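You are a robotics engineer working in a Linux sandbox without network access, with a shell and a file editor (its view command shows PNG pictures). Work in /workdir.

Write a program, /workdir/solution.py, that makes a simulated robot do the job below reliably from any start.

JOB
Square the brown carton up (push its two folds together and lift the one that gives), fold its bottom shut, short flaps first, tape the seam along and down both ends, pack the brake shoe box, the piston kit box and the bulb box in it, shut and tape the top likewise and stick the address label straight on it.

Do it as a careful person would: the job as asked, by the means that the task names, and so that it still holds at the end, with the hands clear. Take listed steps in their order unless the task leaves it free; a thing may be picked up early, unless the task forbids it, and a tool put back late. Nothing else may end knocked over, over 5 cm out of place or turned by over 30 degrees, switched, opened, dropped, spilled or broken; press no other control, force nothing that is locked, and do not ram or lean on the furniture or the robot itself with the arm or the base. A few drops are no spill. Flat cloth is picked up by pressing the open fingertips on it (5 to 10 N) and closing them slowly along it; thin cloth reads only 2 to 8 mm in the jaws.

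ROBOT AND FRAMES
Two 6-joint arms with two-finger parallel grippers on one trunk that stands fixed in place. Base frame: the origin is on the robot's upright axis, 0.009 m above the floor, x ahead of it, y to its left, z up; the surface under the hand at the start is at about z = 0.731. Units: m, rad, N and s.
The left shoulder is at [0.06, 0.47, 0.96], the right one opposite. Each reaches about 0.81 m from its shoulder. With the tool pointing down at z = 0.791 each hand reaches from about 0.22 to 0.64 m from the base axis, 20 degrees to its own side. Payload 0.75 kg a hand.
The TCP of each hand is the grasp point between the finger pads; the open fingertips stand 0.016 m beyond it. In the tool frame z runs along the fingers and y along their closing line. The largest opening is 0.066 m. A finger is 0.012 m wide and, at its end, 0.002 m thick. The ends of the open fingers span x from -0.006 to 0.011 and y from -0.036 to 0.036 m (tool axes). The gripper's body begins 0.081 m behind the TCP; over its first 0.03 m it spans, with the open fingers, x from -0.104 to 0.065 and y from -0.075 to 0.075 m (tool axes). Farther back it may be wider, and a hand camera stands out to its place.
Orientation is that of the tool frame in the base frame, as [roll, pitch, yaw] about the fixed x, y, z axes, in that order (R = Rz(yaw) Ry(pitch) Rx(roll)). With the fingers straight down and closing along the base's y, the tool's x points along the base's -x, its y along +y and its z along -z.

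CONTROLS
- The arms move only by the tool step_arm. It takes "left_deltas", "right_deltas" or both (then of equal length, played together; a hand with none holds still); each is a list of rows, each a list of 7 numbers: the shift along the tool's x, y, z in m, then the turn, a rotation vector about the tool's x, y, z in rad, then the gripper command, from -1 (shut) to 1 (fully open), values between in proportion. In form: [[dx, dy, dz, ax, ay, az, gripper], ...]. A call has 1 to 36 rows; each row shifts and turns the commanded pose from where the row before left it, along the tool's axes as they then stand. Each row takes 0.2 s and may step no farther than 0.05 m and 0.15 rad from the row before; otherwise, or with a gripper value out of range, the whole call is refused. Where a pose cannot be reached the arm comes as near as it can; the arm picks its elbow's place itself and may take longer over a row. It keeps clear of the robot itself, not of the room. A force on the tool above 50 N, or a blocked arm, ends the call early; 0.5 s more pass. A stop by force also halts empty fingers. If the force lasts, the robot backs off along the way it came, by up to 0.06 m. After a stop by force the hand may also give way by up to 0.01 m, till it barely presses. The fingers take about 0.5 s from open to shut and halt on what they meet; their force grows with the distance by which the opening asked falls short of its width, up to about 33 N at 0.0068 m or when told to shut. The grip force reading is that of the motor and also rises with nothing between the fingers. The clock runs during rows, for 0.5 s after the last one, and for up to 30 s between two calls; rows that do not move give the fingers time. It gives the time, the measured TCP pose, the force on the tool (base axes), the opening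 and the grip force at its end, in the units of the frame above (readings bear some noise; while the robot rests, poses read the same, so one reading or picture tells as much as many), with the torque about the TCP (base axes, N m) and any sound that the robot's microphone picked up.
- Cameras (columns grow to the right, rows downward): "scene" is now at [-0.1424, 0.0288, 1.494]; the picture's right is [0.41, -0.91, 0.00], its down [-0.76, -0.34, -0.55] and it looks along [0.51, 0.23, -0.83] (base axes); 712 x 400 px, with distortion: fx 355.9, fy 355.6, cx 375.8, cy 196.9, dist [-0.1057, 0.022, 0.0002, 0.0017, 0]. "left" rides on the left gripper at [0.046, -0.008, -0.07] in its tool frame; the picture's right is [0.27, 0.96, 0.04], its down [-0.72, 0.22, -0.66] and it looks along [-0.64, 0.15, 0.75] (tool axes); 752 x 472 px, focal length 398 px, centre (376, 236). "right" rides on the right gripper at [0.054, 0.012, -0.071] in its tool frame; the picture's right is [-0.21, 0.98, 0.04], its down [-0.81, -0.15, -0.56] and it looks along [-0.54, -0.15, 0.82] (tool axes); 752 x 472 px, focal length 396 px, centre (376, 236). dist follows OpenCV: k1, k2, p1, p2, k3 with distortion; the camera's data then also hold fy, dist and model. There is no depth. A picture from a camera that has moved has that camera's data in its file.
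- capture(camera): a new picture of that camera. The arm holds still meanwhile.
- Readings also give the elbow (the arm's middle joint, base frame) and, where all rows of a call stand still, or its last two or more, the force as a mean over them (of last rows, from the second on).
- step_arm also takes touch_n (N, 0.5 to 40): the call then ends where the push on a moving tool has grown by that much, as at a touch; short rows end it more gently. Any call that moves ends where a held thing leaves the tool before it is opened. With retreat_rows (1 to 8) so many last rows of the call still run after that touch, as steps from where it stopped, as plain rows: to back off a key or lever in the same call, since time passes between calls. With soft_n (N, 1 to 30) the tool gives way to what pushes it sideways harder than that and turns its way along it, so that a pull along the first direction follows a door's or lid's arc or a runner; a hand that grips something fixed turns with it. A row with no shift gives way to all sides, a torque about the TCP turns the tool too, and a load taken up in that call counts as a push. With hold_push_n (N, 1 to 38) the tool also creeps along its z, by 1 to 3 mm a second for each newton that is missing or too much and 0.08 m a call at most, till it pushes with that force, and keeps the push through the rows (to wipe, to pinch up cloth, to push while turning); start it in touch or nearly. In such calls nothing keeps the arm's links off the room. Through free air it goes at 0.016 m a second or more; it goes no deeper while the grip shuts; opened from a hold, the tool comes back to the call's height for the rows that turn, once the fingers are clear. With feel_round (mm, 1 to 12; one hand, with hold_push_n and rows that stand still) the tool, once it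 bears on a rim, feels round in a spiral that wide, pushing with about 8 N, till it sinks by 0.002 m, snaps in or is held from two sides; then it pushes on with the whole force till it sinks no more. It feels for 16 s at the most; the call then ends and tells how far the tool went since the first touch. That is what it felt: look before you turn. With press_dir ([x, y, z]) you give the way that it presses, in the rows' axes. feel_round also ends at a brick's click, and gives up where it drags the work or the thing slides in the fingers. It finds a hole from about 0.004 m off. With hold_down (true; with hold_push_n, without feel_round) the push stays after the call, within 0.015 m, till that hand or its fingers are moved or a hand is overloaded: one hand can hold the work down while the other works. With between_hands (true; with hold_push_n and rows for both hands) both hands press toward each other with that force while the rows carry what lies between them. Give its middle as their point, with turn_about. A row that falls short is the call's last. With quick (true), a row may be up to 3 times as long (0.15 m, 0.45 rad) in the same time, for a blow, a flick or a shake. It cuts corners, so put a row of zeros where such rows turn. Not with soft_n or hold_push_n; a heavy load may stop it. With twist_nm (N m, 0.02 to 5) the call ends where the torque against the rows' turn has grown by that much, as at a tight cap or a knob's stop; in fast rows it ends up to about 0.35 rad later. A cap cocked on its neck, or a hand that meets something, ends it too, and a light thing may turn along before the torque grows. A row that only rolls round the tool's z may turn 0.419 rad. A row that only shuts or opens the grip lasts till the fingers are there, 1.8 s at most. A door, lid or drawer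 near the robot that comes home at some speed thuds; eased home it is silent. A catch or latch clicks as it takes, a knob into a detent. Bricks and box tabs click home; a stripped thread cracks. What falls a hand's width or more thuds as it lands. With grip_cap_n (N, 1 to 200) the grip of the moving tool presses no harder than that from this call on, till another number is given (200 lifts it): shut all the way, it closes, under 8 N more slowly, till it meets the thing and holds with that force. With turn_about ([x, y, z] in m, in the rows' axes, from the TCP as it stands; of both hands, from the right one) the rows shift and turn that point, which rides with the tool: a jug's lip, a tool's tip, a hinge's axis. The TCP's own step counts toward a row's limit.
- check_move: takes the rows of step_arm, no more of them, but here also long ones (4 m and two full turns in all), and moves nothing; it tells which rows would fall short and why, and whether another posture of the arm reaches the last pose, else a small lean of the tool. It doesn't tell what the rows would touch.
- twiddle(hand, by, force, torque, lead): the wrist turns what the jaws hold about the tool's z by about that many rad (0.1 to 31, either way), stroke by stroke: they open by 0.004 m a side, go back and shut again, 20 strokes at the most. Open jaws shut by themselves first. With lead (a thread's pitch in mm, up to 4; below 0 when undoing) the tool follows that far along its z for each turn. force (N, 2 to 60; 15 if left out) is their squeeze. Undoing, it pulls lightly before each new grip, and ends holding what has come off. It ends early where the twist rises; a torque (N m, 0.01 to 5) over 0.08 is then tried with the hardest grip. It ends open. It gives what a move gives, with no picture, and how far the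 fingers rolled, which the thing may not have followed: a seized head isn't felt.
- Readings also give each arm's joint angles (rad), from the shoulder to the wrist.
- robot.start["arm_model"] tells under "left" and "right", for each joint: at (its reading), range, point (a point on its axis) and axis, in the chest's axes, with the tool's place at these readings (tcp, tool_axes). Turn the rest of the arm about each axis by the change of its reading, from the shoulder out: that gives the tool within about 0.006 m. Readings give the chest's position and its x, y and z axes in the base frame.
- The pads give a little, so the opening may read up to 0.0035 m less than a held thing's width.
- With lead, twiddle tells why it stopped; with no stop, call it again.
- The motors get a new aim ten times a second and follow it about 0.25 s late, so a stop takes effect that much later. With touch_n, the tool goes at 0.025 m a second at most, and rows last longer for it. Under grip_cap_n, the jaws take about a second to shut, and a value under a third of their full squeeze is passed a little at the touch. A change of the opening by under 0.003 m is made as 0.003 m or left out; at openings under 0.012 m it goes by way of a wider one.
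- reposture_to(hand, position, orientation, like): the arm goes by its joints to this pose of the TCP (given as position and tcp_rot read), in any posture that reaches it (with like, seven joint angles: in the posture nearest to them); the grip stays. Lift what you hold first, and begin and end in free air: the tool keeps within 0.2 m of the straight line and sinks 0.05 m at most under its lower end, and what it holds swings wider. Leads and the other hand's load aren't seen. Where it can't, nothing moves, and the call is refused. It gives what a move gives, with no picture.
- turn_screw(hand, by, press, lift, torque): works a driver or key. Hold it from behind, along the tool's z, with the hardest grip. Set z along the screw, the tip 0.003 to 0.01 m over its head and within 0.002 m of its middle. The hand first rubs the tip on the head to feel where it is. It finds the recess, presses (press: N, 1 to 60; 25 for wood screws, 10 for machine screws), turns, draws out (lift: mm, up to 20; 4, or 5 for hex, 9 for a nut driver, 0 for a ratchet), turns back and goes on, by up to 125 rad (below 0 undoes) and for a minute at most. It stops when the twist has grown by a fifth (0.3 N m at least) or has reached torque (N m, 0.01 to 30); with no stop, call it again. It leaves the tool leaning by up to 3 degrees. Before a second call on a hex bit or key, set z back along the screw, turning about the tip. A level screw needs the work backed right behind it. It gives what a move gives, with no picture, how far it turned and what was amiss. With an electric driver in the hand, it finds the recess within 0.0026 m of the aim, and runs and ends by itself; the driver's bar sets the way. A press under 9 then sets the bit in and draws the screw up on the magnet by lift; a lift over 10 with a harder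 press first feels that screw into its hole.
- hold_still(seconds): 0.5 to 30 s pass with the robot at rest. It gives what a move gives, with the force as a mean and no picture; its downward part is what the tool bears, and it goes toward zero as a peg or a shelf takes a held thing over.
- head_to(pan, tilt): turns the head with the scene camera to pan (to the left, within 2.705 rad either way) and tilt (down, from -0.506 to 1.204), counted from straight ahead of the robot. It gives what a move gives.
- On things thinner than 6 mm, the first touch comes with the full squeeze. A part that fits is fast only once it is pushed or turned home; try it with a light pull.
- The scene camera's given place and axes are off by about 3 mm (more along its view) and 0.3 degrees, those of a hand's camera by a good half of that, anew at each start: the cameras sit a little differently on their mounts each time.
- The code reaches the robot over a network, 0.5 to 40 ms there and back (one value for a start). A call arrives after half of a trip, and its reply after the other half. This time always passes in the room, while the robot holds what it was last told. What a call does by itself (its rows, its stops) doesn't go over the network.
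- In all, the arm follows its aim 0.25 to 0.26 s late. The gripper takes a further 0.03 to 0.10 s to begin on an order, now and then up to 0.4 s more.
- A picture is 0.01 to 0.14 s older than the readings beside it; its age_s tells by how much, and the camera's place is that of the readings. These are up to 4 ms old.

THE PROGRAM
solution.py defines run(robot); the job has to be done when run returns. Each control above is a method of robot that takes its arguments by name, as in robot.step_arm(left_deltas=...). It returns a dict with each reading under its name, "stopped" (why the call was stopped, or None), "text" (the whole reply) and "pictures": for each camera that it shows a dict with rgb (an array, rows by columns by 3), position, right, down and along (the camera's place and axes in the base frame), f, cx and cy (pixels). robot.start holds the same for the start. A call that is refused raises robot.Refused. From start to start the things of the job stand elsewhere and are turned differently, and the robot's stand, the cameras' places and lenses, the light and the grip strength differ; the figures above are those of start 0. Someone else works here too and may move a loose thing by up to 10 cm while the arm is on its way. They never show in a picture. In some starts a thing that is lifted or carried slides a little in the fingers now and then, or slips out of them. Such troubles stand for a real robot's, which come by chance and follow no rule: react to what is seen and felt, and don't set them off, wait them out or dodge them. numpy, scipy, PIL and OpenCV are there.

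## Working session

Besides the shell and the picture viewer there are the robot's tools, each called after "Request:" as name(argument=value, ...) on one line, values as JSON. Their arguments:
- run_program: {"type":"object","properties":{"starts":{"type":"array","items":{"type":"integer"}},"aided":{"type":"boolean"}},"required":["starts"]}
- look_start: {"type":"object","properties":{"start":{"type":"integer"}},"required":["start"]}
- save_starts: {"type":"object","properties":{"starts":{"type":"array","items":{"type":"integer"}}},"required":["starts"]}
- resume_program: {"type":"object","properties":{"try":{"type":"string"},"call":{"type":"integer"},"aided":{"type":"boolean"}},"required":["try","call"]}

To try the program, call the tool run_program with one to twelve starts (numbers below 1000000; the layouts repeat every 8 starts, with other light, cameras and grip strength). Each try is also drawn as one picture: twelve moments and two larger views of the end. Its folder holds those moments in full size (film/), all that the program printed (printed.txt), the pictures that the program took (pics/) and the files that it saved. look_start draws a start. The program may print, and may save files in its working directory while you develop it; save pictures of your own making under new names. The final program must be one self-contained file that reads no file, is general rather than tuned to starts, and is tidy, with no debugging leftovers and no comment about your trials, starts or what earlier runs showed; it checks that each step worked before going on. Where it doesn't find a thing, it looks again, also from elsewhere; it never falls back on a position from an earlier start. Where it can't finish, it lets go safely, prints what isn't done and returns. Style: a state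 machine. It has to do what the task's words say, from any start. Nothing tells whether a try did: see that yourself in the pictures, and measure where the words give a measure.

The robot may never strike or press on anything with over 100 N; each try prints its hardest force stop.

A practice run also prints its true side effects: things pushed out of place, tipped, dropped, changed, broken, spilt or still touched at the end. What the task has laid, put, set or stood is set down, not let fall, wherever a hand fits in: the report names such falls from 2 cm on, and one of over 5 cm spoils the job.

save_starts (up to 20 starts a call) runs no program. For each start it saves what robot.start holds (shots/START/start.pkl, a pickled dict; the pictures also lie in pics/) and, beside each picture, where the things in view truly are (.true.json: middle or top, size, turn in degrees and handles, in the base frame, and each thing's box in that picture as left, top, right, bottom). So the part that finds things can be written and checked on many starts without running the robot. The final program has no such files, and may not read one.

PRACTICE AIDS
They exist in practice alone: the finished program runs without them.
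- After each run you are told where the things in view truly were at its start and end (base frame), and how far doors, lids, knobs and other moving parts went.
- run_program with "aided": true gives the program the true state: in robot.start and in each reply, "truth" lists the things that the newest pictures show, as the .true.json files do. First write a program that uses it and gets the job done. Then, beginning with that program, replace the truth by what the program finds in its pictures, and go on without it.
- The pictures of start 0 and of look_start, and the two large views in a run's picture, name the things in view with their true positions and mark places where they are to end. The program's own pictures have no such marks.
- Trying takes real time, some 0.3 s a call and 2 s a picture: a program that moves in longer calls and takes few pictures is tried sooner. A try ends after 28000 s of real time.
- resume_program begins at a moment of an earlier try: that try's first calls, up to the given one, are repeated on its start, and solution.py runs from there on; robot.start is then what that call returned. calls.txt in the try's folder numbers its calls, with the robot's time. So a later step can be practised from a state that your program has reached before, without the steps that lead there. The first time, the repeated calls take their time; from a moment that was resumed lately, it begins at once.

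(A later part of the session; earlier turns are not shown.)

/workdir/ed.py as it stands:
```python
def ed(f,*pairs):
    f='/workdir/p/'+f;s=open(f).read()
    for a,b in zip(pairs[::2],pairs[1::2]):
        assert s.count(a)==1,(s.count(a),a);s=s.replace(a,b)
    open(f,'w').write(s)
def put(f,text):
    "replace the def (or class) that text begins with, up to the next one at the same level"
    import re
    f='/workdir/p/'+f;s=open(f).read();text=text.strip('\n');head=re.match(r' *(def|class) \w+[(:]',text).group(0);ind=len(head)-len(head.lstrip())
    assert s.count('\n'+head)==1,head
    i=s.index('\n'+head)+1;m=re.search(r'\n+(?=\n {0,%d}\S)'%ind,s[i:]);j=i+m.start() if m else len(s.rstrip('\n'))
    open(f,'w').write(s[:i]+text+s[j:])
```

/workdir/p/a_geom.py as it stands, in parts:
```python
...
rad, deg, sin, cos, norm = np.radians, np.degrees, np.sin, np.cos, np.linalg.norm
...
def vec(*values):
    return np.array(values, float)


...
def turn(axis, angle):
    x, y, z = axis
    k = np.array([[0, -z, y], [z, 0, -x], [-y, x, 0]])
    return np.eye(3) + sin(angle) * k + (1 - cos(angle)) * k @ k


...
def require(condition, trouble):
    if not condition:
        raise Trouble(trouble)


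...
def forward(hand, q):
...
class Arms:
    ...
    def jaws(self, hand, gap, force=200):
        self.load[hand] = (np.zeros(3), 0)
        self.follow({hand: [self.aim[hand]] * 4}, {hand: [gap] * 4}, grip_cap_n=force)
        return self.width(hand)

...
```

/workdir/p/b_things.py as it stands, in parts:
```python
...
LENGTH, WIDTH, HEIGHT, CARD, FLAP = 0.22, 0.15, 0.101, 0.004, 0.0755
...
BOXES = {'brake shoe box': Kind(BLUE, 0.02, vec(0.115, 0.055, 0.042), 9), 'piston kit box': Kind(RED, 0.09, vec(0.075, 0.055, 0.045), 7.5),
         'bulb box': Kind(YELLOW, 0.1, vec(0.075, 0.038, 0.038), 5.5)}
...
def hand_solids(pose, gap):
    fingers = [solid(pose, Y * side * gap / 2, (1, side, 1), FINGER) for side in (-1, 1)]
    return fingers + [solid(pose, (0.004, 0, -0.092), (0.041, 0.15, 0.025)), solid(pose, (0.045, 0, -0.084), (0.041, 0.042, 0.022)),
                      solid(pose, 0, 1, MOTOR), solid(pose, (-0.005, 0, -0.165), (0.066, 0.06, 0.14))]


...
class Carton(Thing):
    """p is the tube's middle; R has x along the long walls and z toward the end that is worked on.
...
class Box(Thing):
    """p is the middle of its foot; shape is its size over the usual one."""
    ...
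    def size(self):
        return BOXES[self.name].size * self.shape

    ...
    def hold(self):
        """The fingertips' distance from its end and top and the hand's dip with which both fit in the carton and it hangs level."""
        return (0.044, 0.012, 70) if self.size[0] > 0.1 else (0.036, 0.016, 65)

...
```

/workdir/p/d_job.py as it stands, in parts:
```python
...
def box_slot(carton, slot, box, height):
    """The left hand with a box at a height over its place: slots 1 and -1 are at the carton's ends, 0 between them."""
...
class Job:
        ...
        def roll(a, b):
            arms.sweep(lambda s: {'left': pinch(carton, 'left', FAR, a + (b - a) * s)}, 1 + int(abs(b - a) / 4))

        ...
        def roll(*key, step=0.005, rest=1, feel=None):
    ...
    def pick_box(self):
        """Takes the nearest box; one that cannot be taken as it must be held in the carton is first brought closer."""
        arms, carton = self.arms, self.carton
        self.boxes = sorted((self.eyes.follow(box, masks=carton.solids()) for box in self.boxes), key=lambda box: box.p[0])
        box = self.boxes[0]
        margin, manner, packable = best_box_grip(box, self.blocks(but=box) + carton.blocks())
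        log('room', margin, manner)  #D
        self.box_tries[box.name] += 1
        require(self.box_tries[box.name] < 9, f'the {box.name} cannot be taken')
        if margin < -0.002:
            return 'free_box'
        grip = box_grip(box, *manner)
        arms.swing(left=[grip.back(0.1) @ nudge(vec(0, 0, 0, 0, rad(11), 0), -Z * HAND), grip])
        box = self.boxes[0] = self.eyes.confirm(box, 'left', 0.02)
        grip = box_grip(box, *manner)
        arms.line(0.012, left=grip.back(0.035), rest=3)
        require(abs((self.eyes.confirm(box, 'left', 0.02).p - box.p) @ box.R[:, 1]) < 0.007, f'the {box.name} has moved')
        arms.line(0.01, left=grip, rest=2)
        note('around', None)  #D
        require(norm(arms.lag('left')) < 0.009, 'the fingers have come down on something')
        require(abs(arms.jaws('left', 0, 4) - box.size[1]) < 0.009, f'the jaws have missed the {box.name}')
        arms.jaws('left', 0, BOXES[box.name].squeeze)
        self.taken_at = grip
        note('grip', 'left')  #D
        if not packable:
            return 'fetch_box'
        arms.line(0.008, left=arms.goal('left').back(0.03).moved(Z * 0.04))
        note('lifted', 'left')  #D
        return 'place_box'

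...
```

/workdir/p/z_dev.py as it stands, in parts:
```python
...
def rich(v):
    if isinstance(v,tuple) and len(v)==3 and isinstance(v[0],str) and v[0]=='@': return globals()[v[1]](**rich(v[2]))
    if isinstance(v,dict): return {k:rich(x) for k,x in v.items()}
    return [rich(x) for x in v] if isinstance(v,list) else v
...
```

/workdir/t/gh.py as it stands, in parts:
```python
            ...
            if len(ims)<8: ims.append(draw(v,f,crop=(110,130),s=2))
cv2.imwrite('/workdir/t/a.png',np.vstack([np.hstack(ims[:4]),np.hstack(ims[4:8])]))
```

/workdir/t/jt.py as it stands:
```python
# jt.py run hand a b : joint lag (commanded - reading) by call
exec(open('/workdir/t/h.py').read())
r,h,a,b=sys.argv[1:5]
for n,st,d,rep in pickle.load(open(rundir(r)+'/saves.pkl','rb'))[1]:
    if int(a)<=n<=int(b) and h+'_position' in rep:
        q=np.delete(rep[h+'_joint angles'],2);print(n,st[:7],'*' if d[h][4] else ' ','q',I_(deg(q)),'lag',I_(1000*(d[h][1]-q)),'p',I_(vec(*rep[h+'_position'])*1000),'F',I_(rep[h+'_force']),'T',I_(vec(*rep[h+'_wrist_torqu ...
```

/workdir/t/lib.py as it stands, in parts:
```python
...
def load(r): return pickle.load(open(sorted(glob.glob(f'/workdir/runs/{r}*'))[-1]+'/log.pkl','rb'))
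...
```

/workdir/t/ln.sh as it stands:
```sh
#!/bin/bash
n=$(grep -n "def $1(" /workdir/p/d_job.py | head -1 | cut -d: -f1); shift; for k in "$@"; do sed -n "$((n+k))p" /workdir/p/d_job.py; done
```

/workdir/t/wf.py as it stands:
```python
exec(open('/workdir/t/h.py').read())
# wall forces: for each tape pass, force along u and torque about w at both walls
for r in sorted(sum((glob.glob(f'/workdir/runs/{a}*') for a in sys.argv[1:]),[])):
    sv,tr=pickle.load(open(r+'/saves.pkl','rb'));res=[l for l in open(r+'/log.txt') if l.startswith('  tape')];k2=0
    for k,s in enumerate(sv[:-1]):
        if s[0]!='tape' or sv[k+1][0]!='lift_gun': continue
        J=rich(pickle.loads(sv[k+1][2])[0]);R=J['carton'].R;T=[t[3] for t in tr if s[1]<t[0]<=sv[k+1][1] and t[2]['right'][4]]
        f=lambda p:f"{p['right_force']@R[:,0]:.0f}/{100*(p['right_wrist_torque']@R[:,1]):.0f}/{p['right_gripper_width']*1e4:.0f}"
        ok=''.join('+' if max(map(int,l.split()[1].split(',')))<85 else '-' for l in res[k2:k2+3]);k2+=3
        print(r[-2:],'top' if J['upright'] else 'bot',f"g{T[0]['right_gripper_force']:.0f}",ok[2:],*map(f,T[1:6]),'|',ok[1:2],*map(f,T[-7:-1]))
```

Request:
run_program(starts=[100,101])

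```text
start 100: the program ran to its end; ended at 1145 s after 564 calls; force stops 0; side effects: none; picture: runs/133_start100/film.png
truly, at the start (base frame, m): brown carton middle [0.413, -0.099, 0.747], turned -83.0 degrees; brake shoe box middle [0.404, 0.141, 0.767], turned -93.0 degrees; brown carton inside top [0.369, -0.105, 0.824], turned -83.0 degrees; piston kit box middle [0.57, 0.072, 0.769], turned 48.0 degrees; bulb box middle [0.506, 0.171, 0.765], turned 95.0 degrees; address label middle [0.685, 0.166, 0.82], turned -104.0 degrees; brown carton back wall middle [0.432, -0.248, 0.756], turned to 178.0 degrees (shut 90.0, open 0.0); brown carton back bottom flap middle [0.344, -0.259, 0.756], turned to 0.0 degrees (shut 90.0, open 0.0); brown carton front bottom flap middle [0.325, -0.11, 0.747], turned to 0.0 degrees (shut 90.0, open 0.0); brown carton left bottom flap middle [0.324, -0.075, 0.754], turned to 0.0 degrees (shut 90.0, open 0.0); brown carton left wall middle [0.408, -0.064, 0.754], turned to 2.0 degrees (shut 90.0, open 0.0); brown carton back top flap middle [0.52, -0.237, 0.756], turned to 0.0 degrees (shut 90.0, open 0.0); brown carton front top flap middle [0.501, -0.088, 0.747], turned to 0.0 degrees (shut 90.0, open 0.0); brown carton left top flap middle [0.493, -0.054, 0.754], turned to 0.0 degrees (shut 90.0, open 0.0); red tape gun middle [0.387, -0.441, 0.774], turned -45.0 degrees; carton leaflet middle [0.744, -0.191, 0.878], turned -105.0 degrees
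truly, at the end (base frame, m): address label middle [0.42, -0.114, 0.85], turned -146.0 degrees; brown carton back top flap middle [0.389, -0.14, 0.848], turned to 90.2 degrees (shut 90.0, open 0.0); brown carton right top flap middle [0.462, -0.18, 0.844], turned to 90.0 degrees (shut 90.0, open 0.0); red tape gun middle [0.386, -0.443, 0.774], turned -45.0 degrees; brown carton back wall middle [0.358, -0.161, 0.798], turned to 90.4 degrees (shut 90.0, open 0.0); brown carton right wall middle [0.483, -0.211, 0.798], turned to 89.6 degrees (shut 90.0, open 0.0); brown carton front top flap middle [0.453, -0.096, 0.848], turned to 90.3 degrees (shut 90.0, open 0.0); brown carton left top flap middle [0.381, -0.057, 0.844], turned to 90.0 degrees (shut 90.0, open 0.0)
truly, parts that move: brown carton back wall turns from 90 (shut) to 0 (open) degrees: 178 at the start, 45 to 178 on the way, 90.4 at the end; brown carton back bottom flap turns from 90 (shut) to 0 (open) degrees: 0 at the start, 0 to 90.3 on the way, 90 at the end; brown carton front bottom flap turns from 90 (shut) to 0 (open) degrees: 0 at the start, 0 to 90.3 on the way, 90 at the end; brown carton left bottom flap turns from 90 (shut) to 0 (open) degrees: 0 at the start, 0 to 128 on the way, 89.8 at the end; brown carton left wall turns from 90 (shut) to 0 (open) degrees: 2 at the start, 2 to 135 on the way, 89.6 at the end; brown carton back top flap turns from 90 (shut) to 0 (open) degrees: 0 at the start, -2.9 to 90.3 on the way, 90.2 at the end; brown carton front top flap turns from 90 (shut) to 0 (open) degrees: 0 at the start, -1.3 to 90.3 on the way, 90.3 at the end; brown carton left top flap turns from 90 (shut) to 0 (open) degrees: 0 at the start, 0 to 121.8 on the way, 90 at the end

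start 101: the program ran to its end; ended at 2025 s after 988 calls; force stops 0; side effects: bulb box was let fall 2 cm into its place; picture: runs/133_start101/film.png
truly, at the start (base frame, m): brown carton middle [0.446, -0.056, 0.748], turned -101.0 degrees; brake shoe box middle [0.664, 0.099, 0.766], turned 97.0 degrees; brown carton inside top [0.402, -0.047, 0.825], turned -101.0 degrees; piston kit box middle [0.432, 0.139, 0.768], turned 97.0 degrees; bulb box middle [0.569, 0.195, 0.764], turned -89.0 degrees; address label middle [0.741, 0.217, 0.822], turned -128.0 degrees; brown carton back bottom flap middle [0.329, -0.185, 0.757], turned to 0.0 degrees (shut 90.0, open 0.0); brown carton back wall middle [0.416, -0.203, 0.757], turned to 178.0 degrees (shut 90.0, open 0.0); brown carton front bottom flap middle [0.359, -0.038, 0.748], turned to 0.0 degrees (shut 90.0, open 0.0); brown carton left bottom flap middle [0.369, -0.005, 0.755], turned to 0.0 degrees (shut 90.0, open 0.0); brown carton left wall middle [0.453, -0.022, 0.755], turned to 2.0 degrees (shut 90.0, open 0.0); brown carton back top flap middle [0.503, -0.22, 0.757], turned to 0.0 degrees (shut 90.0, open 0.0); brown carton front top flap middle [0.533, -0.074, 0.748], turned to 0.0 degrees (shut 90.0, open 0.0); brown carton left top flap middle [0.536, -0.038, 0.755], turned to 0.0 degrees (shut 90.0, open 0.0); red tape gun middle [0.481, -0.432, 0.776], turned 28.0 degrees
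truly, at the end (base frame, m): brown carton middle [0.486, -0.071, 0.799], turned -55.0 degrees; address label middle [0.422, -0.116, 0.851], turned -145.0 degrees; brown carton back top flap middle [0.392, -0.138, 0.849], turned to 90.3 degrees (shut 90.0, open 0.0); brown carton right top flap middle [0.465, -0.176, 0.846], turned to 90.0 degrees (shut 90.0, open 0.0); brown carton back wall middle [0.36, -0.16, 0.799], turned to 90.7 degrees (shut 90.0, open 0.0); brown carton right wall middle [0.486, -0.207, 0.799], turned to 89.3 degrees (shut 90.0, open 0.0); brown carton front top flap middle [0.454, -0.092, 0.849], turned to 90.3 degrees (shut 90.0, open 0.0); red tape gun middle [0.49, -0.428, 0.776], turned 27.0 degrees; brown carton left top flap middle [0.381, -0.054, 0.846], turned to 90.0 degrees (shut 90.0, open 0.0)
truly, parts that move: brown carton back bottom flap turns from 90 (shut) to 0 (open) degrees: 0 at the start, -0.7 to 90.3 on the way, 90 at the end; brown carton back wall turns from 90 (shut) to 0 (open) degrees: 178 at the start, 45 to 178 on the way, 90.7 at the end; brown carton front bottom flap turns from 90 (shut) to 0 (open) degrees: 0 at the start, 0 to 90.3 on the way, 90 at the end; brown carton left bottom flap turns from 90 (shut) to 0 (open) degrees: 0 at the start, -0.3 to 131.5 on the way, 89.8 at the end; brown carton left wall turns from 90 (shut) to 0 (open) degrees: 2 at the start, 2 to 135 on the way, 89.3 at the end; brown carton back top flap turns from 90 (shut) to 0 (open) degrees: 0 at the start, -1.6 to 90.3 on the way, 90.3 at the end; brown carton front top flap turns from 90 (shut) to 0 (open) degrees: 0 at the start, -1.1 to 90.3 on the way, 90.3 at the end; brown carton left top flap turns from 90 (shut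) to 0 (open) degrees: 0 at the start, 0 to 122 on the way, 90 at the end
check_tape: the tape does not run along the whole seam and down both ends
check_tape: the tape does not run along the whole seam and down both ends
check_tape: the tape does not run along the whole seam and down both ends
check_tape: the tape does not run along the whole seam and down both ends
```

```bash
cd /workdir && ls runs/133_start101/pics | grep png | tr '\n' ' ' | sed 's/\.png//g' | cut -c1-3000; grep -n capture runs/133_start101/calls.txt | head -3; head -3 runs/133_start101/calls.txt
```

```text
000_left 000_right 000_scene 005_scene 007_left 010_left 012_left 015_left 019_left 021_left 024_left 028_right 030_right 033_right 035_right 038_right 040_right 043_right 045_right 048_right 050_scene 052_scene 053_scene 054_scene 055_scene 056_scene 057_scene 058_scene 060_scene 086_scene 087_scene 088_scene 093_scene 1008_scene 1030_scene 1031_scene 110_scene 111_scene 127_scene 129_scene 141_scene 156_scene 171_scene 182_scene 188_scene 192_right 198_scene 212_scene 214_left 224_left 227_left 229_left 231_left 233_left 267_scene 268_scene 270_left 271_right 273_scene 279_scene 296_scene 297_scene 303_scene 320_scene 321_scene 322_scene 323_scene 325_left 327_left 332_scene 335_scene 337_scene 339_scene 344_scene 345_scene 346_scene 347_scene 349_left 351_left 356_scene 359_scene 361_scene 363_scene 368_scene 369_scene 370_scene 372_left 374_left 382_scene 384_left 386_left 391_scene 394_scene 396_scene 398_scene 403_scene 404_scene 405_scene 409_scene 423_scene 424_scene 426_scene 436_scene 449_scene 463_scene 473_scene 479_scene 482_right 487_scene 500_scene 502_left 511_left 514_left 516_left 518_left 520_left 553_scene 554_scene 556_left 557_right 571_scene 572_scene 578_scene 584_scene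 588_right 593_scene 606_scene 608_left 617_left 620_left 622_left 624_left 626_left 658_scene 659_scene 661_left 662_right 676_scene 677_scene 683_scene 689_scene 693_right 698_scene 711_scene 713_left 722_left 725_left 727_left 729_left 731_left 763_scene 764_scene 766_left 767_right 781_scene 782_scene 788_scene 794_scene 798_right 803_scene 816_scene 818_left 827_left 830_left 832_left 834_left 836_left 868_scene 869_scene 871_left 872_right 886_scene 887_scene 893_scene 899_scene 903_right 909_scene 922_scene 924_left 933_left 936_left 938_left 940_left 942_left 974_scene 975_scene 977_left 978_right 980_scene 981_scene 983_left 992_scene 994_scene 996_scene 
5:5 4.8 s capture
7:7 8.1 s capture
9:9 10.4 s capture
1 1.1 s head_to
2 1.8 s reposture_to
3 2.5 s reposture_to
```

View /workdir/runs/133_start101/film.png

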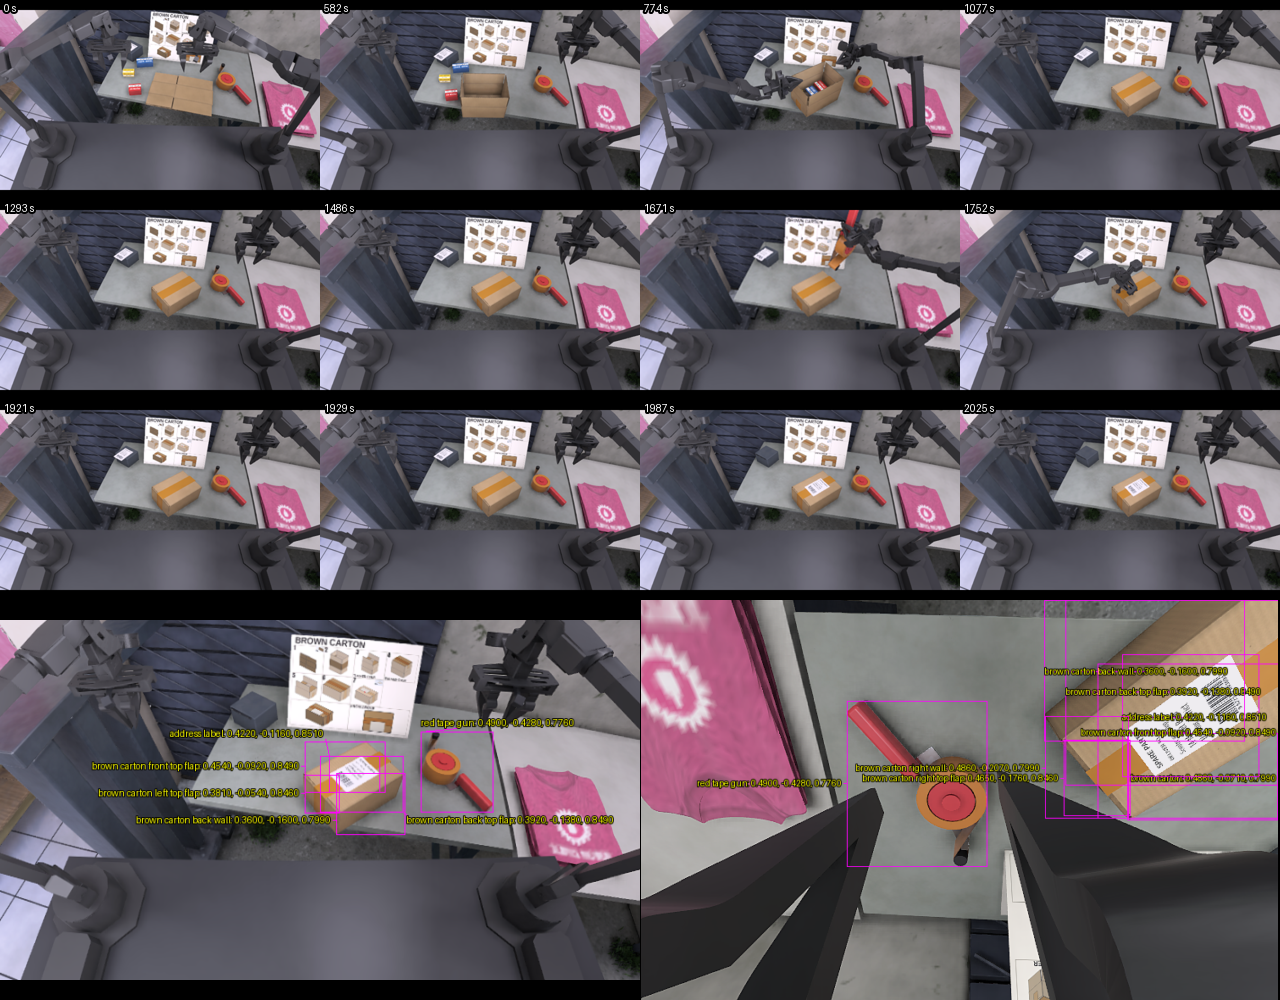

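```bash
cd /workdir && cat > t/pm.py <<'E'
# pm.py run scale cols names... : montage of a run's own pictures (optional crop via env C=x,y,w,h)
import sys,cv2,numpy as np,os
r,s,n,*names=sys.argv[1:];ims=[]
for m in names:
    im=cv2.imread(f'/workdir/runs/{r}/pics/{m}.png')
    if os.environ.get('C'): x,y,w,h=map(int,os.environ['C'].split(','));im=im[y:y+h,x:x+w]
    im=cv2.resize(im,None,fx=float(s),fy=float(s),interpolation=cv2.INTER_AREA);cv2.putText(im,m,(3,12),0,.4,(0,255,255));ims.append(im)
H,W=max(i.shape[0] for i in ims),max(i.shape[1] for i in ims);n=int(n)
o=np.zeros((H*-(-len(ims)//n),W*n,3),np.uint8)
for k,i in enumerate(ims): o[k//n*H:k//n*H+i.shape[0],k%n*W:k%n*W+i.shape[1]]=i
cv2.imwrite('/workdir/t/a.png',o)
E
C=150,0,450,340 python3 t/pm.py 133_start101 0.5 5 556_left 661_left 766_left 871_left 977_left 557_right 662_right 767_right 872_right 978_right
```

```text
(no output)
```

View /workdir/t/a.png

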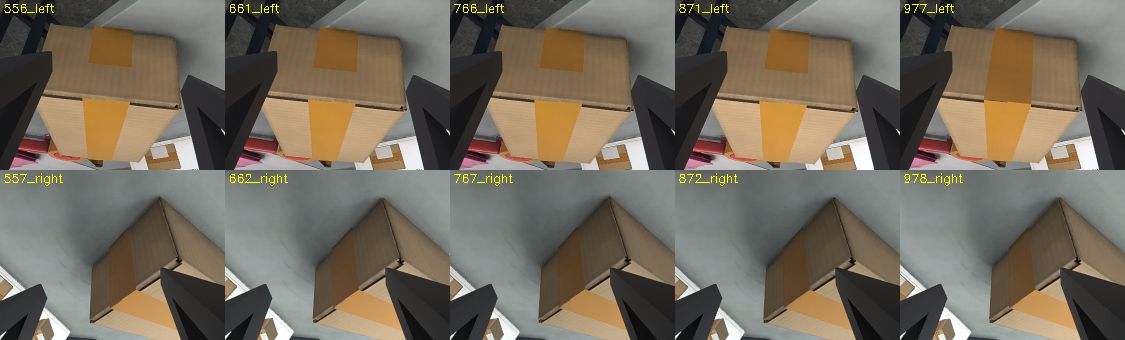

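```bash
cd /workdir; ./mk2 -q -t 0 -w 'bulb box'
```

```text
built 1897 lines
```

Request:
run_program(starts=[101], aided=true)

```text
start 101: the program ran to its end; ended at 676 s after 340 calls; force stops 0; side effects: pa shoes is still touched; picture: runs/134_start101/film.png
truly, at the start (base frame, m): brown carton middle [0.446, -0.056, 0.748], turned -101.0 degrees; brake shoe box middle [0.664, 0.099, 0.766], turned 97.0 degrees; brown carton inside top [0.402, -0.047, 0.825], turned -101.0 degrees; piston kit box middle [0.432, 0.139, 0.768], turned 97.0 degrees; bulb box middle [0.569, 0.195, 0.764], turned -89.0 degrees; address label middle [0.741, 0.217, 0.822], turned -128.0 degrees; brown carton back bottom flap middle [0.329, -0.185, 0.757], turned to 0.0 degrees (shut 90.0, open 0.0); brown carton back wall middle [0.416, -0.203, 0.757], turned to 178.0 degrees (shut 90.0, open 0.0); brown carton front bottom flap middle [0.359, -0.038, 0.748], turned to 0.0 degrees (shut 90.0, open 0.0); brown carton left bottom flap middle [0.369, -0.005, 0.755], turned to 0.0 degrees (shut 90.0, open 0.0); brown carton left wall middle [0.453, -0.022, 0.755], turned to 2.0 degrees (shut 90.0, open 0.0); brown carton back top flap middle [0.503, -0.22, 0.757], turned to 0.0 degrees (shut 90.0, open 0.0); brown carton front top flap middle [0.533, -0.074, 0.748], turned to 0.0 degrees (shut 90.0, open 0.0); brown carton left top flap middle [0.536, -0.038, 0.755], turned to 0.0 degrees (shut 90.0, open 0.0); red tape gun middle [0.481, -0.432, 0.776], turned 28.0 degrees
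truly, at the end (base frame, m): brown carton middle [0.448, -0.041, 0.799], turned -92.0 degrees; brake shoe box middle [0.665, 0.099, 0.766], turned 97.0 degrees; brown carton inside top [0.371, -0.039, 0.754], turned -92.0 degrees; piston kit box middle [0.401, -0.115, 0.775], turned 179.0 degrees; bulb box middle [0.412, 0.019, 0.772], turned 0.0 degrees; address label middle [0.741, 0.217, 0.822], turned -128.0 degrees; label feeder middle [0.762, 0.202, 0.784], turned -128.0 degrees; brown carton left wall middle [0.374, 0.071, 0.799], turned to 88.3 degrees (shut 90.0, open 0.0); brown carton front top flap middle [0.448, -0.041, 0.888], turned to 0.3 degrees (shut 90.0, open 0.0); brown carton left bottom flap middle [0.374, 0.032, 0.752], turned to 89.9 degrees (shut 90.0, open 0.0); brown carton front bottom flap middle [0.41, -0.04, 0.748], turned to 90.2 degrees (shut 90.0, open 0.0); brown carton left top flap middle [0.374, 0.071, 0.884], turned to -0.0 degrees (shut 90.0, open 0.0); carton leaflet middle [0.795, -0.138, 0.879], turned -98.0 degrees; brown carton right top flap middle [0.368, -0.153, 0.884], turned to 0.0 degrees (shut 90.0, open 0.0); brown carton back bottom flap middle [0.332, -0.042, 0.748], turned to 90.2 degrees (shut 90.0, open 0.0); brown carton right wall middle [0.368, -0.153, 0.799], turned to 88.3 degrees (shut 90.0, open 0.0)
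truly, parts that move: brown carton back bottom flap turns from 90 (shut) to 0 (open) degrees: 0 at the start, -1.3 to 90.3 on the way, 90.2 at the end; brown carton back wall turns from 90 (shut) to 0 (open) degrees: 178 at the start, 45 to 178 on the way, 91.7 at the end; brown carton front bottom flap turns from 90 (shut) to 0 (open) degrees: 0 at the start, -0.9 to 90.3 on the way, 90.2 at the end; brown carton left bottom flap turns from 90 (shut) to 0 (open) degrees: 0 at the start, -0.1 to 131.7 on the way, 89.9 at the end; brown carton left wall turns from 90 (shut) to 0 (open) degrees: 2 at the start, 2 to 135 on the way, 88.3 at the end; brown carton back top flap turns from 90 (shut) to 0 (open) degrees: 0 at the start, -1.5 to 2.7 on the way, 0.8 at the end; brown carton front top flap turns from 90 (shut) to 0 (open) degrees: 0 at the start, -1.1 to 5.4 on the way, 0.3 at the end; brown carton left top flap turns from 90 (shut) to 0 (open) degrees: 0 at the start, 0 to 0 on the way, -0 at the end
pick_box: the jaws have missed the brake shoe box
```

```bash
cd /workdir && ./LG 134_start101 20 26 210; ./LR 134 | cut -c1-450
```

```text
== 20 pick_box
  [70] look bulb (567,198,746,-90) by(0,0,0) 55 0.97 | sq88 bul(569,195,764)-89/0
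  [71] look brake(666,102,746,97) by(0,0,1) 53 0.96 | sq88 bul(569,195,764)-89/0
room 0.001 (1, 0, 0.036, 0.016, 65)
  [72] look bulb (566,200,746,-90) by(-1,2,0) 53 0.98 l(568,285,858) lag(-1,-1,1) w60 | sq88 bul(569,195,764)-89/0 confirm
  [73] look bulb (566,200,746,-90) by(0,-1,0) 52 0.97 l(566,225,811) lag(0,-1,0) w51 | sq88 bul(569,195,764)-89/0 confirm
   around l(567,209,779) lag(-1,-1,1) w51 |
  [73] grip l(568,208,779) lag(-2,1,0) w35 |
  [73] lifted l(566,221,845) lag(0,1,2) w35 |
== 21 place_box
  [74] look carto(371,-38,799,-92) by(0,0,0) 92,0,1,3,2,90 0.91 | sq88 bul(569,207,830)-90/0
  [75] look carto(372,-38,799,-92) by(0,0,0) 91,0,1,3,2,90 0.90 l(378,-5,1022) lag(-1,0,2) w35 | sq88 bul(384,-13,1003)-2/12 confirm
  [75] over |
  [76] look carto(371,-40,799,-92) by(0,-2,0) 90,0,2,3,2,90 0.96 l(400,16,835) lag(0,-1,0) w35 | sq88 bul(408,18,817)-2/18 confirm
  [77] look carto(372,-39,799,-92) by(0,-1,0) 91,0,1,2,3,90 0.88 l(403,11,808) lag(-4,4,-12) w35 | sq88 bul(412,14,790)-1/17 confirm
  [77] down |
== 22 check_box
  [79] look carto(372,-38,799,-92) by(0,0,0) 91,0,1,2,2,90 0.91 | sq88 bul(412,19,772)0/0
  inside bulb box 0.11920572
== 23 pick_box
  [80] look brake(666,102,746,97) by(0,0,0) 53 0.96 | sq88 bul(412,19,772)0/0
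room 0.001 (1, 24, np.float64(0.08471811827112682), 0.013, 65)
  [81] look brake(662,107,746,97) by(-4,4,0) 52 0.92 l(615,212,855) lag(0,2,1) w44 | sq88 bul(412,19,772)0/0 confirm
  [82] look brake(663,105,746,98) by(0,-2,1) 52 0.92 l(637,157,812) lag(1,0,1) w66 | sq88 bul(412,19,772)0/0 confirm
   around l(652,144,782) lag(0,1,2) w66 |
  [82] TROUBLE the jaws have missed the brake shoe box l(652,143,782) lag(0,1,2) w59 |
== 24 recover
shares 99,99,99,99,98,79,95,97,99,99,98,99,88,77,87,99,93,99
{'left': (0.018, 0.02), 'right': (0, 0.053)} 0.06 18
  given 0.0012
  given -0.001
  [25] 80 w53 |
  [25] 102 w53 | 0.004856566181954376
  [25] off w20 |
  [25] gone w20 |
  [25] 136 w53 |
   squeezed w43 |
  [29] lifted w43 |
  [29] moved w43 |
  [31] true w66 |
  [33] 30 w0 |
  [33] 65 w0 |
  [33] 100 w0 |
  [33] 130 w0 |
  [33] 60 w0 |
  [35] held w66 |
  [35] 44 w5 |
  [35] 78 w66 |
  [36] on w0 |
  [36] 45 w0 | 5,0,4
  [36] 90 w0 | 5,1,1
  [37] shut w0 | 1,4,3 0,-1,2
  [38] open w52 | 1,8,5
  [38] pressed w52 | 0,6,3
   around w34 |
  [41] beside w19 |
  [41] righted w19 |
  [48] hold w18 |
  [48] try w18 |
  [48] end w19 | 84
  roll 146,-41>1,-3,-4 126,-43>1,-5,-2r 126,-40>1,-5,-3 126,-26>1,-5,-5r 126,-12>1,-5,-5 126,-3>2,-3,-4r 130,32>3,-3,-3 103,32>1,-2,2 101,12>5,-9,4r 88,20>2,-10,4 86,12>4,-11,3r 75,12>6,-10,2 50,12>8,-8,0r 0,12>7,1,1rr -60,12>9,2,1rr -103,12>8,2,1rr -107,14>2,4,0 -138,12>0,4,-6 -138,-13>2,6,-3 -126,-13>4,7,1r -126,-16>4,6,2 -126,-31>4,4,-1r -126,-50>5,1,-2 -126,-50>10,5,4
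  tape 43,43,43,42,43,43,43,43,43,43,43,43,43,43,43,43,43,42,42,43,42,43,43,43,43,43,43,43,43,43,43,43,44,43,44
  tape 45,46,47,47,47
  tape 72,74,75,75,74
   squeezed w43 |
  [54] lifted w43 |
  [54] moved w43 |
   squeezed w43 |
  [57] lifted w43 |
  [57] moved w43 |
room 0.001 (1, 0, 0.036, 0.016, 65)
   around w66 |
  [63] grip w51 |
  [63] lifted w51 |
  [65] over |
  [67] down |
  inside piston kit box 0.14760879
room 0.001 (1, 0, 0.036, 0.016, 65)
   around w51 |
  [73] grip w35 |
  [73] lifted w35 |
  [75] over |
  [77] down |
  inside bulb box 0.11920572
room 0.001 (1, 24, np.float64(0.08471811827112682), 0.013, 65)
   around w66 |
  [82] TROUBLE the jaws have missed the brake shoe box w59 |
```

```bash
cd /workdir && cat > t/dn.py <<'E'
# lag at the moment of release of each box
exec(open('/workdir/t/h.py').read())
out={}
for r in sorted(sum((glob.glob(f'/workdir/runs/{a}*') for a in sys.argv[1:]),[])):
    sv,tr=pickle.load(open(r+'/saves.pkl','rb'))
    for k,s in enumerate(sv[:-1]):
        if s[0]!='place_box' or sv[k+1][0]!='check_box': continue
        J=rich(pickle.loads(s[2])[0]);b=J['boxes'][0];slot=(0,-1,1)[len(J['boxes'])-1]
        T=[t for t in tr if s[1]<t[0]<=sv[k+1][1]];t=min(T,key=lambda t:forward('left',t[2]['left'][0]).p[2]+1e-6*t[0])
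        lag=(forward('left',t[2]['left'][0]).p-forward('left',np.delete(t[3]['left_joint angles'],2)).p)@J['carton'].R
        out.setdefault((b.name,slot),[]).append(f"{r[-2:]}:{I_(lag*1000)}({b.shape[0]:.2f})")
for k in sorted(out): print(k,*out[k])
c=Carton(vec(.35,-.04,.8),turn(Z,rad(-90)),vec(np.pi/2,0,0,0,0,np.pi/2))
for n in BOXES:
  b=Box(vec(0,0,0),np.eye(3),1.0,n)
  for slot in (1,-1,0):
    p=box_slot(c,slot,b,0);res=[]
    for i,part in enumerate(hand_solids(p,b.size[1])):
        f=part[ConvexHull(part).simplices];P=np.linspace(f,np.roll(f,1,1),30).reshape(-1,3);L=(P-c.p)@c.R
        # outside the tube and under the flaps' tips
        d=np.maximum(np.minimum(LENGTH/2-abs(L[:,0]),WIDTH/2-abs(L[:,1])),L[:,2]-HEIGHT/2-FLAP);res.append(round(d.min()*1000))
    print(n,slot,res)
E
python3 t/dn.py 132 134
```

```text
('brake shoe box', -1) 62:0,1,1(1.09)
('brake shoe box', 0) 61:-1,-1,-2(0.94)
('brake shoe box', 1) 51:0,0,1(1.09) 52:1,1,0(1.06) 56:0,-4,-6(0.94) 57:-1,-2,-5(0.97) 58:1,-2,-3(1.00) 59:0,-1,-2(1.08) 60:2,0,-1(1.05) 63:1,-1,-4(0.96)
('bulb box', -1) 52:-2,-1,-7(1.02) 60:-1,0,-7(1.04) 61:-4,-3,-12(0.93) 63:-3,-3,-9(0.96) 01:-4,-3,-12(0.92)
('bulb box', 0) 51:0,0,-1(1.08) 56:0,-2,-6(0.92) 57:-2,0,-6(0.96) 58:-1,1,-2(0.99) 59:0,2,-1(1.08) 62:-1,-1,-2(1.04)
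('piston kit box', -1) 51:0,0,-2(1.07) 56:0,-1,-3(0.93) 57:-1,0,-3(0.96) 58:1,2,1(0.99) 59:2,1,1(1.07)
('piston kit box', 0) 52:0,-1,1(1.03) 60:2,1,-3(1.04) 63:0,2,2(0.96)
('piston kit box', 1) 61:-1,1,-3(0.94) 62:2,-1,4(1.08) 01:-4,0,-9(0.93)
brake shoe box 1 [17, 45, 5, 0, -2, 13]
brake shoe box -1 [45, 17, 5, 0, -2, 13]
brake shoe box 0 [45, 45, 35, 0, 4, 16]
piston kit box 1 [16, 38, 3, 2, 1, 7]
piston kit box -1 [38, 16, 3, 2, 1, 7]
piston kit box 0 [38, 38, 35, 2, 6, 9]
bulb box 1 [24, 38, 3, 2, -1, 3]
bulb box -1 [38, 24, 3, 2, -1, 3]
bulb box 0 [38, 38, 35, 2, 0, 7]
```

```bash
cd /workdir && cat > /tmp/e.py <<'E'
from ed import *
ed('b_things.py','else (0.036, 0.016, 65)','else (0.036, np.clip(self.size[2] - 0.027, 0.012, 0.016), 65)')
ed('d_job.py','''        require(abs(arms.jaws('left', 0, 4) - box.size[1]) < 0.009, f'the jaws have missed the {box.name}')
''','''        require(-0.009 < arms.jaws('left', 0, 4) - box.size[1] < (0.009 if packable else 0.013), f'the jaws have missed the {box.name}')
''')
E
python3 - < /tmp/e.py; ./mk2 -r 134_start101 -i 23 -q -t 0 -stop take_label
```

```text
resume 134_start101 call 333 pick_box
built 1897 lines
```

Request:
resume_program(try="134_start101", call=333, aided=true)

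```text
start 101: the program ran to its end; ended at 666 s after 1 calls; force stops 0; side effects: none; picture: runs/135_start101/film.png
truly, at the start (base frame, m): brown carton middle [0.446, -0.056, 0.748], turned -101.0 degrees; brake shoe box middle [0.664, 0.099, 0.766], turned 97.0 degrees; brown carton inside top [0.402, -0.047, 0.825], turned -101.0 degrees; piston kit box middle [0.432, 0.139, 0.768], turned 97.0 degrees; bulb box middle [0.569, 0.195, 0.764], turned -89.0 degrees; address label middle [0.741, 0.217, 0.822], turned -128.0 degrees; brown carton back bottom flap middle [0.329, -0.185, 0.757], turned to 0.0 degrees (shut 90.0, open 0.0); brown carton back wall middle [0.416, -0.203, 0.757], turned to 178.0 degrees (shut 90.0, open 0.0); brown carton front bottom flap middle [0.359, -0.038, 0.748], turned to 0.0 degrees (shut 90.0, open 0.0); brown carton left bottom flap middle [0.369, -0.005, 0.755], turned to 0.0 degrees (shut 90.0, open 0.0); brown carton left wall middle [0.453, -0.022, 0.755], turned to 2.0 degrees (shut 90.0, open 0.0); brown carton back top flap middle [0.503, -0.22, 0.757], turned to 0.0 degrees (shut 90.0, open 0.0); brown carton front top flap middle [0.533, -0.074, 0.748], turned to 0.0 degrees (shut 90.0, open 0.0); brown carton left top flap middle [0.536, -0.038, 0.755], turned to 0.0 degrees (shut 90.0, open 0.0); red tape gun middle [0.481, -0.432, 0.776], turned 28.0 degrees
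truly, at the end (base frame, m): brown carton middle [0.448, -0.041, 0.799], turned -92.0 degrees; brake shoe box middle [0.664, 0.099, 0.766], turned 97.0 degrees; brown carton inside top [0.371, -0.039, 0.754], turned -92.0 degrees; piston kit box middle [0.401, -0.115, 0.775], turned 179.0 degrees; bulb box middle [0.412, 0.019, 0.772], turned 0.0 degrees; address label middle [0.741, 0.217, 0.822], turned -128.0 degrees; brown carton right top flap middle [0.368, -0.153, 0.884], turned to 0.0 degrees (shut 90.0, open 0.0); brown carton left top flap middle [0.374, 0.071, 0.884], turned to -0.0 degrees (shut 90.0, open 0.0); brown carton right wall middle [0.368, -0.153, 0.799], turned to 88.3 degrees (shut 90.0, open 0.0); brown carton back top flap middle [0.295, -0.041, 0.888], turned to 0.8 degrees (shut 90.0, open 0.0); red tape gun middle [0.485, -0.443, 0.776], turned 28.0 degrees; brown carton front top flap middle [0.448, -0.041, 0.888], turned to 0.3 degrees (shut 90.0, open 0.0); brown carton left wall middle [0.374, 0.071, 0.799], turned to 88.3 degrees (shut 90.0, open 0.0); brown carton right bottom flap middle [0.368, -0.115, 0.752], turned to 89.9 degrees (shut 90.0, open 0.0); brown carton back wall middle [0.294, -0.041, 0.799], turned to 91.7 degrees (shut 90.0, open 0.0)
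truly, parts that move: brown carton back bottom flap turns from 90 (shut) to 0 (open) degrees: 0 at the start, -1.3 to 90.3 on the way, 90.2 at the end; brown carton back wall turns from 90 (shut) to 0 (open) degrees: 178 at the start, 45 to 178 on the way, 91.7 at the end; brown carton front bottom flap turns from 90 (shut) to 0 (open) degrees: 0 at the start, -0.9 to 90.3 on the way, 90.2 at the end; brown carton left bottom flap turns from 90 (shut) to 0 (open) degrees: 0 at the start, -0.1 to 131.7 on the way, 89.9 at the end; brown carton left wall turns from 90 (shut) to 0 (open) degrees: 2 at the start, 2 to 135 on the way, 88.3 at the end; brown carton back top flap turns from 90 (shut) to 0 (open) degrees: 0 at the start, -1.7 to 2.7 on the way, 0.8 at the end; brown carton front top flap turns from 90 (shut) to 0 (open) degrees: 0 at the start, -1.1 to 5.4 on the way, 0.3 at the end; brown carton left top flap turns from 90 (shut) to 0 (open) degrees: 0 at the start, 0 to 0 on the way, -0 at the end
EXCEPTION
```

```bash
cd /workdir && tail -12 runs/135_start101/log.txt | cut -c1-200
```

```text
Traceback (most recent call last):
  File "solution.py", line 1892, in run
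    try: job.run()
         ~~~~~~~^^
  File "solution.py", line 1066, in run
    self.state = getattr(self, self.state)()
                 ~~~~~~~~~~~~~~~~~~~~~~~~~^^
  File "solution.py", line 1639, in pick_box
    self.box_tries[box.name] += 1
    ~~~~~~~~~~~~~~^^^^^^^^^^
KeyError: 'brake shoe box'
```

```bash
cd /workdir && sed -n 60,80p p/z_dev.py | cut -c1-250; sed -i 's/^    try: job.run()/    job.box_tries=Counter(job.box_tries)\n    try: job.run()/' p/z_dev.py; ./mk2 -r 134_start101 -i 23 -q -t 0 -stop take_label
```

```text
    SPY=Spy(robot);job=SPY.job=Job(SPY)
    if DEV['saved']:
        a,b,c,SPY.T=pickle.loads(base64.b64decode(DEV['saved']));job.__dict__.update(rich(a));job.arms.__dict__.update(rich(b));job.eyes.__dict__.update(rich(c))
    if DEV['state']: job.state=DEV['state']
    job.troubles=Counter()
    try: job.run()
    except KeyboardInterrupt: pass
    except Exception: log(traceback.format_exc()[-700:]);print('EXCEPTION')
    pickle.dump(SPY.shots,open('log.pkl','wb'));pickle.dump((SPY.saves,SPY.trace),open('saves.pkl','wb'))
resume 134_start101 call 333 pick_box
built 1898 lines
```

Request:
resume_program(try="134_start101", call=333, aided=true)

```text
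start 101: the program ran to its end; ended at 1064 s after 189 calls; force stops 0; side effects: none; picture: runs/136_start101/film.png
truly, at the start (base frame, m): brown carton middle [0.446, -0.056, 0.748], turned -101.0 degrees; brake shoe box middle [0.664, 0.099, 0.766], turned 97.0 degrees; brown carton inside top [0.402, -0.047, 0.825], turned -101.0 degrees; piston kit box middle [0.432, 0.139, 0.768], turned 97.0 degrees; bulb box middle [0.569, 0.195, 0.764], turned -89.0 degrees; address label middle [0.741, 0.217, 0.822], turned -128.0 degrees; brown carton back bottom flap middle [0.329, -0.185, 0.757], turned to 0.0 degrees (shut 90.0, open 0.0); brown carton back wall middle [0.416, -0.203, 0.757], turned to 178.0 degrees (shut 90.0, open 0.0); brown carton front bottom flap middle [0.359, -0.038, 0.748], turned to 0.0 degrees (shut 90.0, open 0.0); brown carton left bottom flap middle [0.369, -0.005, 0.755], turned to 0.0 degrees (shut 90.0, open 0.0); brown carton left wall middle [0.453, -0.022, 0.755], turned to 2.0 degrees (shut 90.0, open 0.0); brown carton back top flap middle [0.503, -0.22, 0.757], turned to 0.0 degrees (shut 90.0, open 0.0); brown carton front top flap middle [0.533, -0.074, 0.748], turned to 0.0 degrees (shut 90.0, open 0.0); brown carton left top flap middle [0.536, -0.038, 0.755], turned to 0.0 degrees (shut 90.0, open 0.0); red tape gun middle [0.481, -0.432, 0.776], turned 28.0 degrees
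truly, at the end (base frame, m): brown carton middle [0.484, -0.068, 0.799], turned -56.0 degrees; address label middle [0.741, 0.217, 0.822], turned -128.0 degrees; brown carton back top flap middle [0.391, -0.136, 0.849], turned to 90.2 degrees (shut 90.0, open 0.0); brown carton right top flap middle [0.461, -0.175, 0.846], turned to 90.0 degrees (shut 90.0, open 0.0); brown carton back wall middle [0.359, -0.157, 0.799], turned to 91.8 degrees (shut 90.0, open 0.0); brown carton right wall middle [0.483, -0.206, 0.799], turned to 88.2 degrees (shut 90.0, open 0.0); red tape gun middle [0.488, -0.431, 0.776], turned 27.0 degrees; brown carton front top flap middle [0.452, -0.089, 0.849], turned to 90.3 degrees (shut 90.0, open 0.0); brown carton left top flap middle [0.381, -0.051, 0.846], turned to 90.0 degrees (shut 90.0, open 0.0)
truly, parts that move: brown carton back bottom flap turns from 90 (shut) to 0 (open) degrees: 0 at the start, 0 to 90.2 on the way, 90 at the end; brown carton back wall turns from 90 (shut) to 0 (open) degrees: 178 at the start, 91.6 to 178 on the way, 91.8 at the end; brown carton front bottom flap turns from 90 (shut) to 0 (open) degrees: 0 at the start, 0 to 90.2 on the way, 90 at the end; brown carton left bottom flap turns from 90 (shut) to 0 (open) degrees: 0 at the start, 0 to 89.9 on the way, 89.7 at the end; brown carton left wall turns from 90 (shut) to 0 (open) degrees: 2 at the start, 2 to 88.4 on the way, 88.2 at the end; brown carton back top flap turns from 90 (shut) to 0 (open) degrees: 0 at the start, 0 to 90.3 on the way, 90.2 at the end; brown carton front top flap turns from 90 (shut) to 0 (open) degrees: 0 at the start, -1.5 to 90.3 on the way, 90.3 at the end; brown carton left top flap turns from 90 (shut) to 0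 (open) degrees: 0 at the start, 0 to 122.2 on the way, 90 at the end
check_tape: the tape does not run along the whole seam and down both ends
```

```bash
cd /workdir && tail -24 runs/136_start101/log.txt | sed -E 's/ F\([^)]*\)//g' | cut -c1-460; python3 t/jt.py 136_start101 right 486 506 | grep '\*'; python3 t/wf.py 134 136
```

```text
  [24] look carto(422,-109,799,-56) by(-1,1,0) 91,89,92,101,90,90 0.99 r(503,-452,1062) lag(0,-2,1) w19 | sq88 tb90 tf90 tl90 tr90 bro(484,-68,799)-56/90 droop58
  [24] beside r(463,-242,995) lag(1,1,0) w19 |
  [24] righted r(460,-243,1010) lag(0,2,2) w19 |
== 12 tape call 465 t=939
  [25] look carto(422,-109,799,-56) by(0,0,0) 91,89,94,106,90,90 0.98 r(642,-476,1390) lag(2,0,-2) w19 | sq88 tb90 tf90 tl90 tr90 bro(484,-68,799)-56/90 droop4
  aside 15 0.46
  aside 3 0.44
  aside -1 0.42
  aside -3 0.45
  aside -7 0.45
  aside -8 0.41
  [31] hold l(431,7,866) lag(-2,6,-31) w0 r(473,-154,1080) lag(-1,1,-13) w18 |
  [31] try r(390,-14,1079) lag(-1,2,-16) w18 |
  [31] end l(431,6,866) lag(-4,9,-38) w0 r(299,138,934) lag(5,-3,-3) w21 | 60
  roll 146,-41>1,-8,-3 126,-43>-2,-8,-1r 126,-38>-3,-7,-3 126,-20>-6,-8,-5! 124,10>-3,-5,-9!r 124,22>0,-4,-10! 130,32>0,-3,0 103,32>0,-6,-1 101,12>3,-2,5r 88,20>1,-4,6 86,12>2,-4,4 75,12>6,-2,3r 50,12>5,4,3r 0,12>7,11,3rr -60,12>5,13,2rr -103,12>6,13,1r -107,14>0,13,2 -138,12>1,12,-4 -138,-13>0,16,-3 -126,-13>5,17,2 -126,-16>8,17,3 -126,-31>15,15,4! -126,-50>21,14,2! -126,-50>14,15,9!
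== 13 lift_gun call 501 t=1008
== 14 put_gun call 505 t=1020
== 15 check_tape call 516 t=1056
  [32] look carto(422,-110,799,-56) by(0,-1,0) 90,84,96,112,90,90 0.99 l(330,350,1121) lag(0,0,-1) w0 r(330,-350,1120) lag(0,0,0) w34 | sq88 tb90 tf90 tl90 tr90 bro(484,-68,799)-56/90 snap
  tape 98,76,52,44,43,44,43,43,43,43,43,43,44,43,44,44,44,44,44,44,44,44,44,43,44,44,44,44,44,44,44,45,45,45,45,46
  tape 101,100,100,99,99
  tape 71,72,71,70,70
  [35] TROUBLE the tape does not run along the whole seam and down both ends l(329,351,1120) lag(1,-1,0) w66 r(330,-351,1119) lag(0,1,1) w66 |
== 16 recover call 522 t=1064
490 tape * q 50,14,121,11,-61,-18 lag 8,8,-8,0,3,9 p 426,-84,1082 F -4,-8,6 T 4,-16,-2 w18.3 g21
491 tape * q 59,17,116,21,-62,-26 lag 7,7,-7,-1,-2,2 p 394,-34,1082 F -2,-8,6 T -10,-8,10 w18.3 g21
492 tape * q 65,20,111,28,-62,-32 lag 6,12,-10,0,-6,10 p 370,1,1082 F -2,-8,7 T -23,2,15 w18.3 g21
493 tape * q 70,23,106,30,-61,-45 lag 1,-5,-21,-10,-4,-14 p 340,42,1080 F -3,-11,-2 T 39,-12,-8 w18.3 g21
494 tape * q 81,38,88,39,-56,-82 lag 3,-10,-22,-9,-5,-23 p 268,145,1024 F -2,-13,-2 T 55,-3,-12 w18.4 g22
496 tape * q 83,50,75,46,-47,-107 lag 1,-17,-13,-11,-5,-28 p 251,193,931 F -2,-14,0 T 42,13,5 w18.4 g21
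497 tape * q 82,49,78,44,-48,-106 lag -16,-64,3,-13,-12,-33 p 261,182,936 F 0,19,-10 T 41,58,4 w19.1 g21
498 tape * q 81,49,79,44,-48,-105 lag -17,-63,4,-14,-8,-33 p 262,179,933 F 0,17,-10 T 44,56,9 w19.6 g21
499 tape * q 80,47,83,40,-52,-96 lag -12,-60,-1,-11,-11,-31 p 269,166,937 F 0,14,-10 T 44,53,4 w20.7 g21
500 tape * q 79,47,87,36,-57,-87 lag -11,-56,1,-15,-16,-31 p 277,149,936 F 0,15,-9 T 49,55,-3 w21.3 g21
501 tape * q 74,34,102,29,-67,-53 lag -16,-45,-1,-7,-12,-21 p 312,76,1011 F 1,14,-7 T 35,41,-2 w21.1 g21
502 lift_gu * q 75,32,104,33,-68,-47 lag 2,-60,-15,-9,-7,-5 p 306,66,1025 F 0,0,-11 T 13,10,5 w18.4 g21
503 lift_gu * q 74,19,102,38,-57,-49 lag 2,-55,-18,-5,-8,-8 p 319,50,1130 F 0,2,-10 T 27,0,-13 w18.3 g21
504 lift_gu * q 29,0,120,-12,-46,10 lag -1,-46,-21,5,-4,-8 p 491,-193,1164 F 1,1,-11 T 20,-2,-4 w18.1 g21
01 bot g21 + -3/-43/187 12/-29/187 7/-43/187 11/-54/187 11/-57/187 | + 10/37/186 11/39/186 -16/55/189 -18/55/189 -8/54/191 -6/55/191
01 top g21 + -4/-27/187 8/-54/191 8/-74/193 -0/-72/201 3/-97/215 | - 9/44/184 10/42/184 -16/66/191 -14/68/196 -12/66/207 -13/71/213
```

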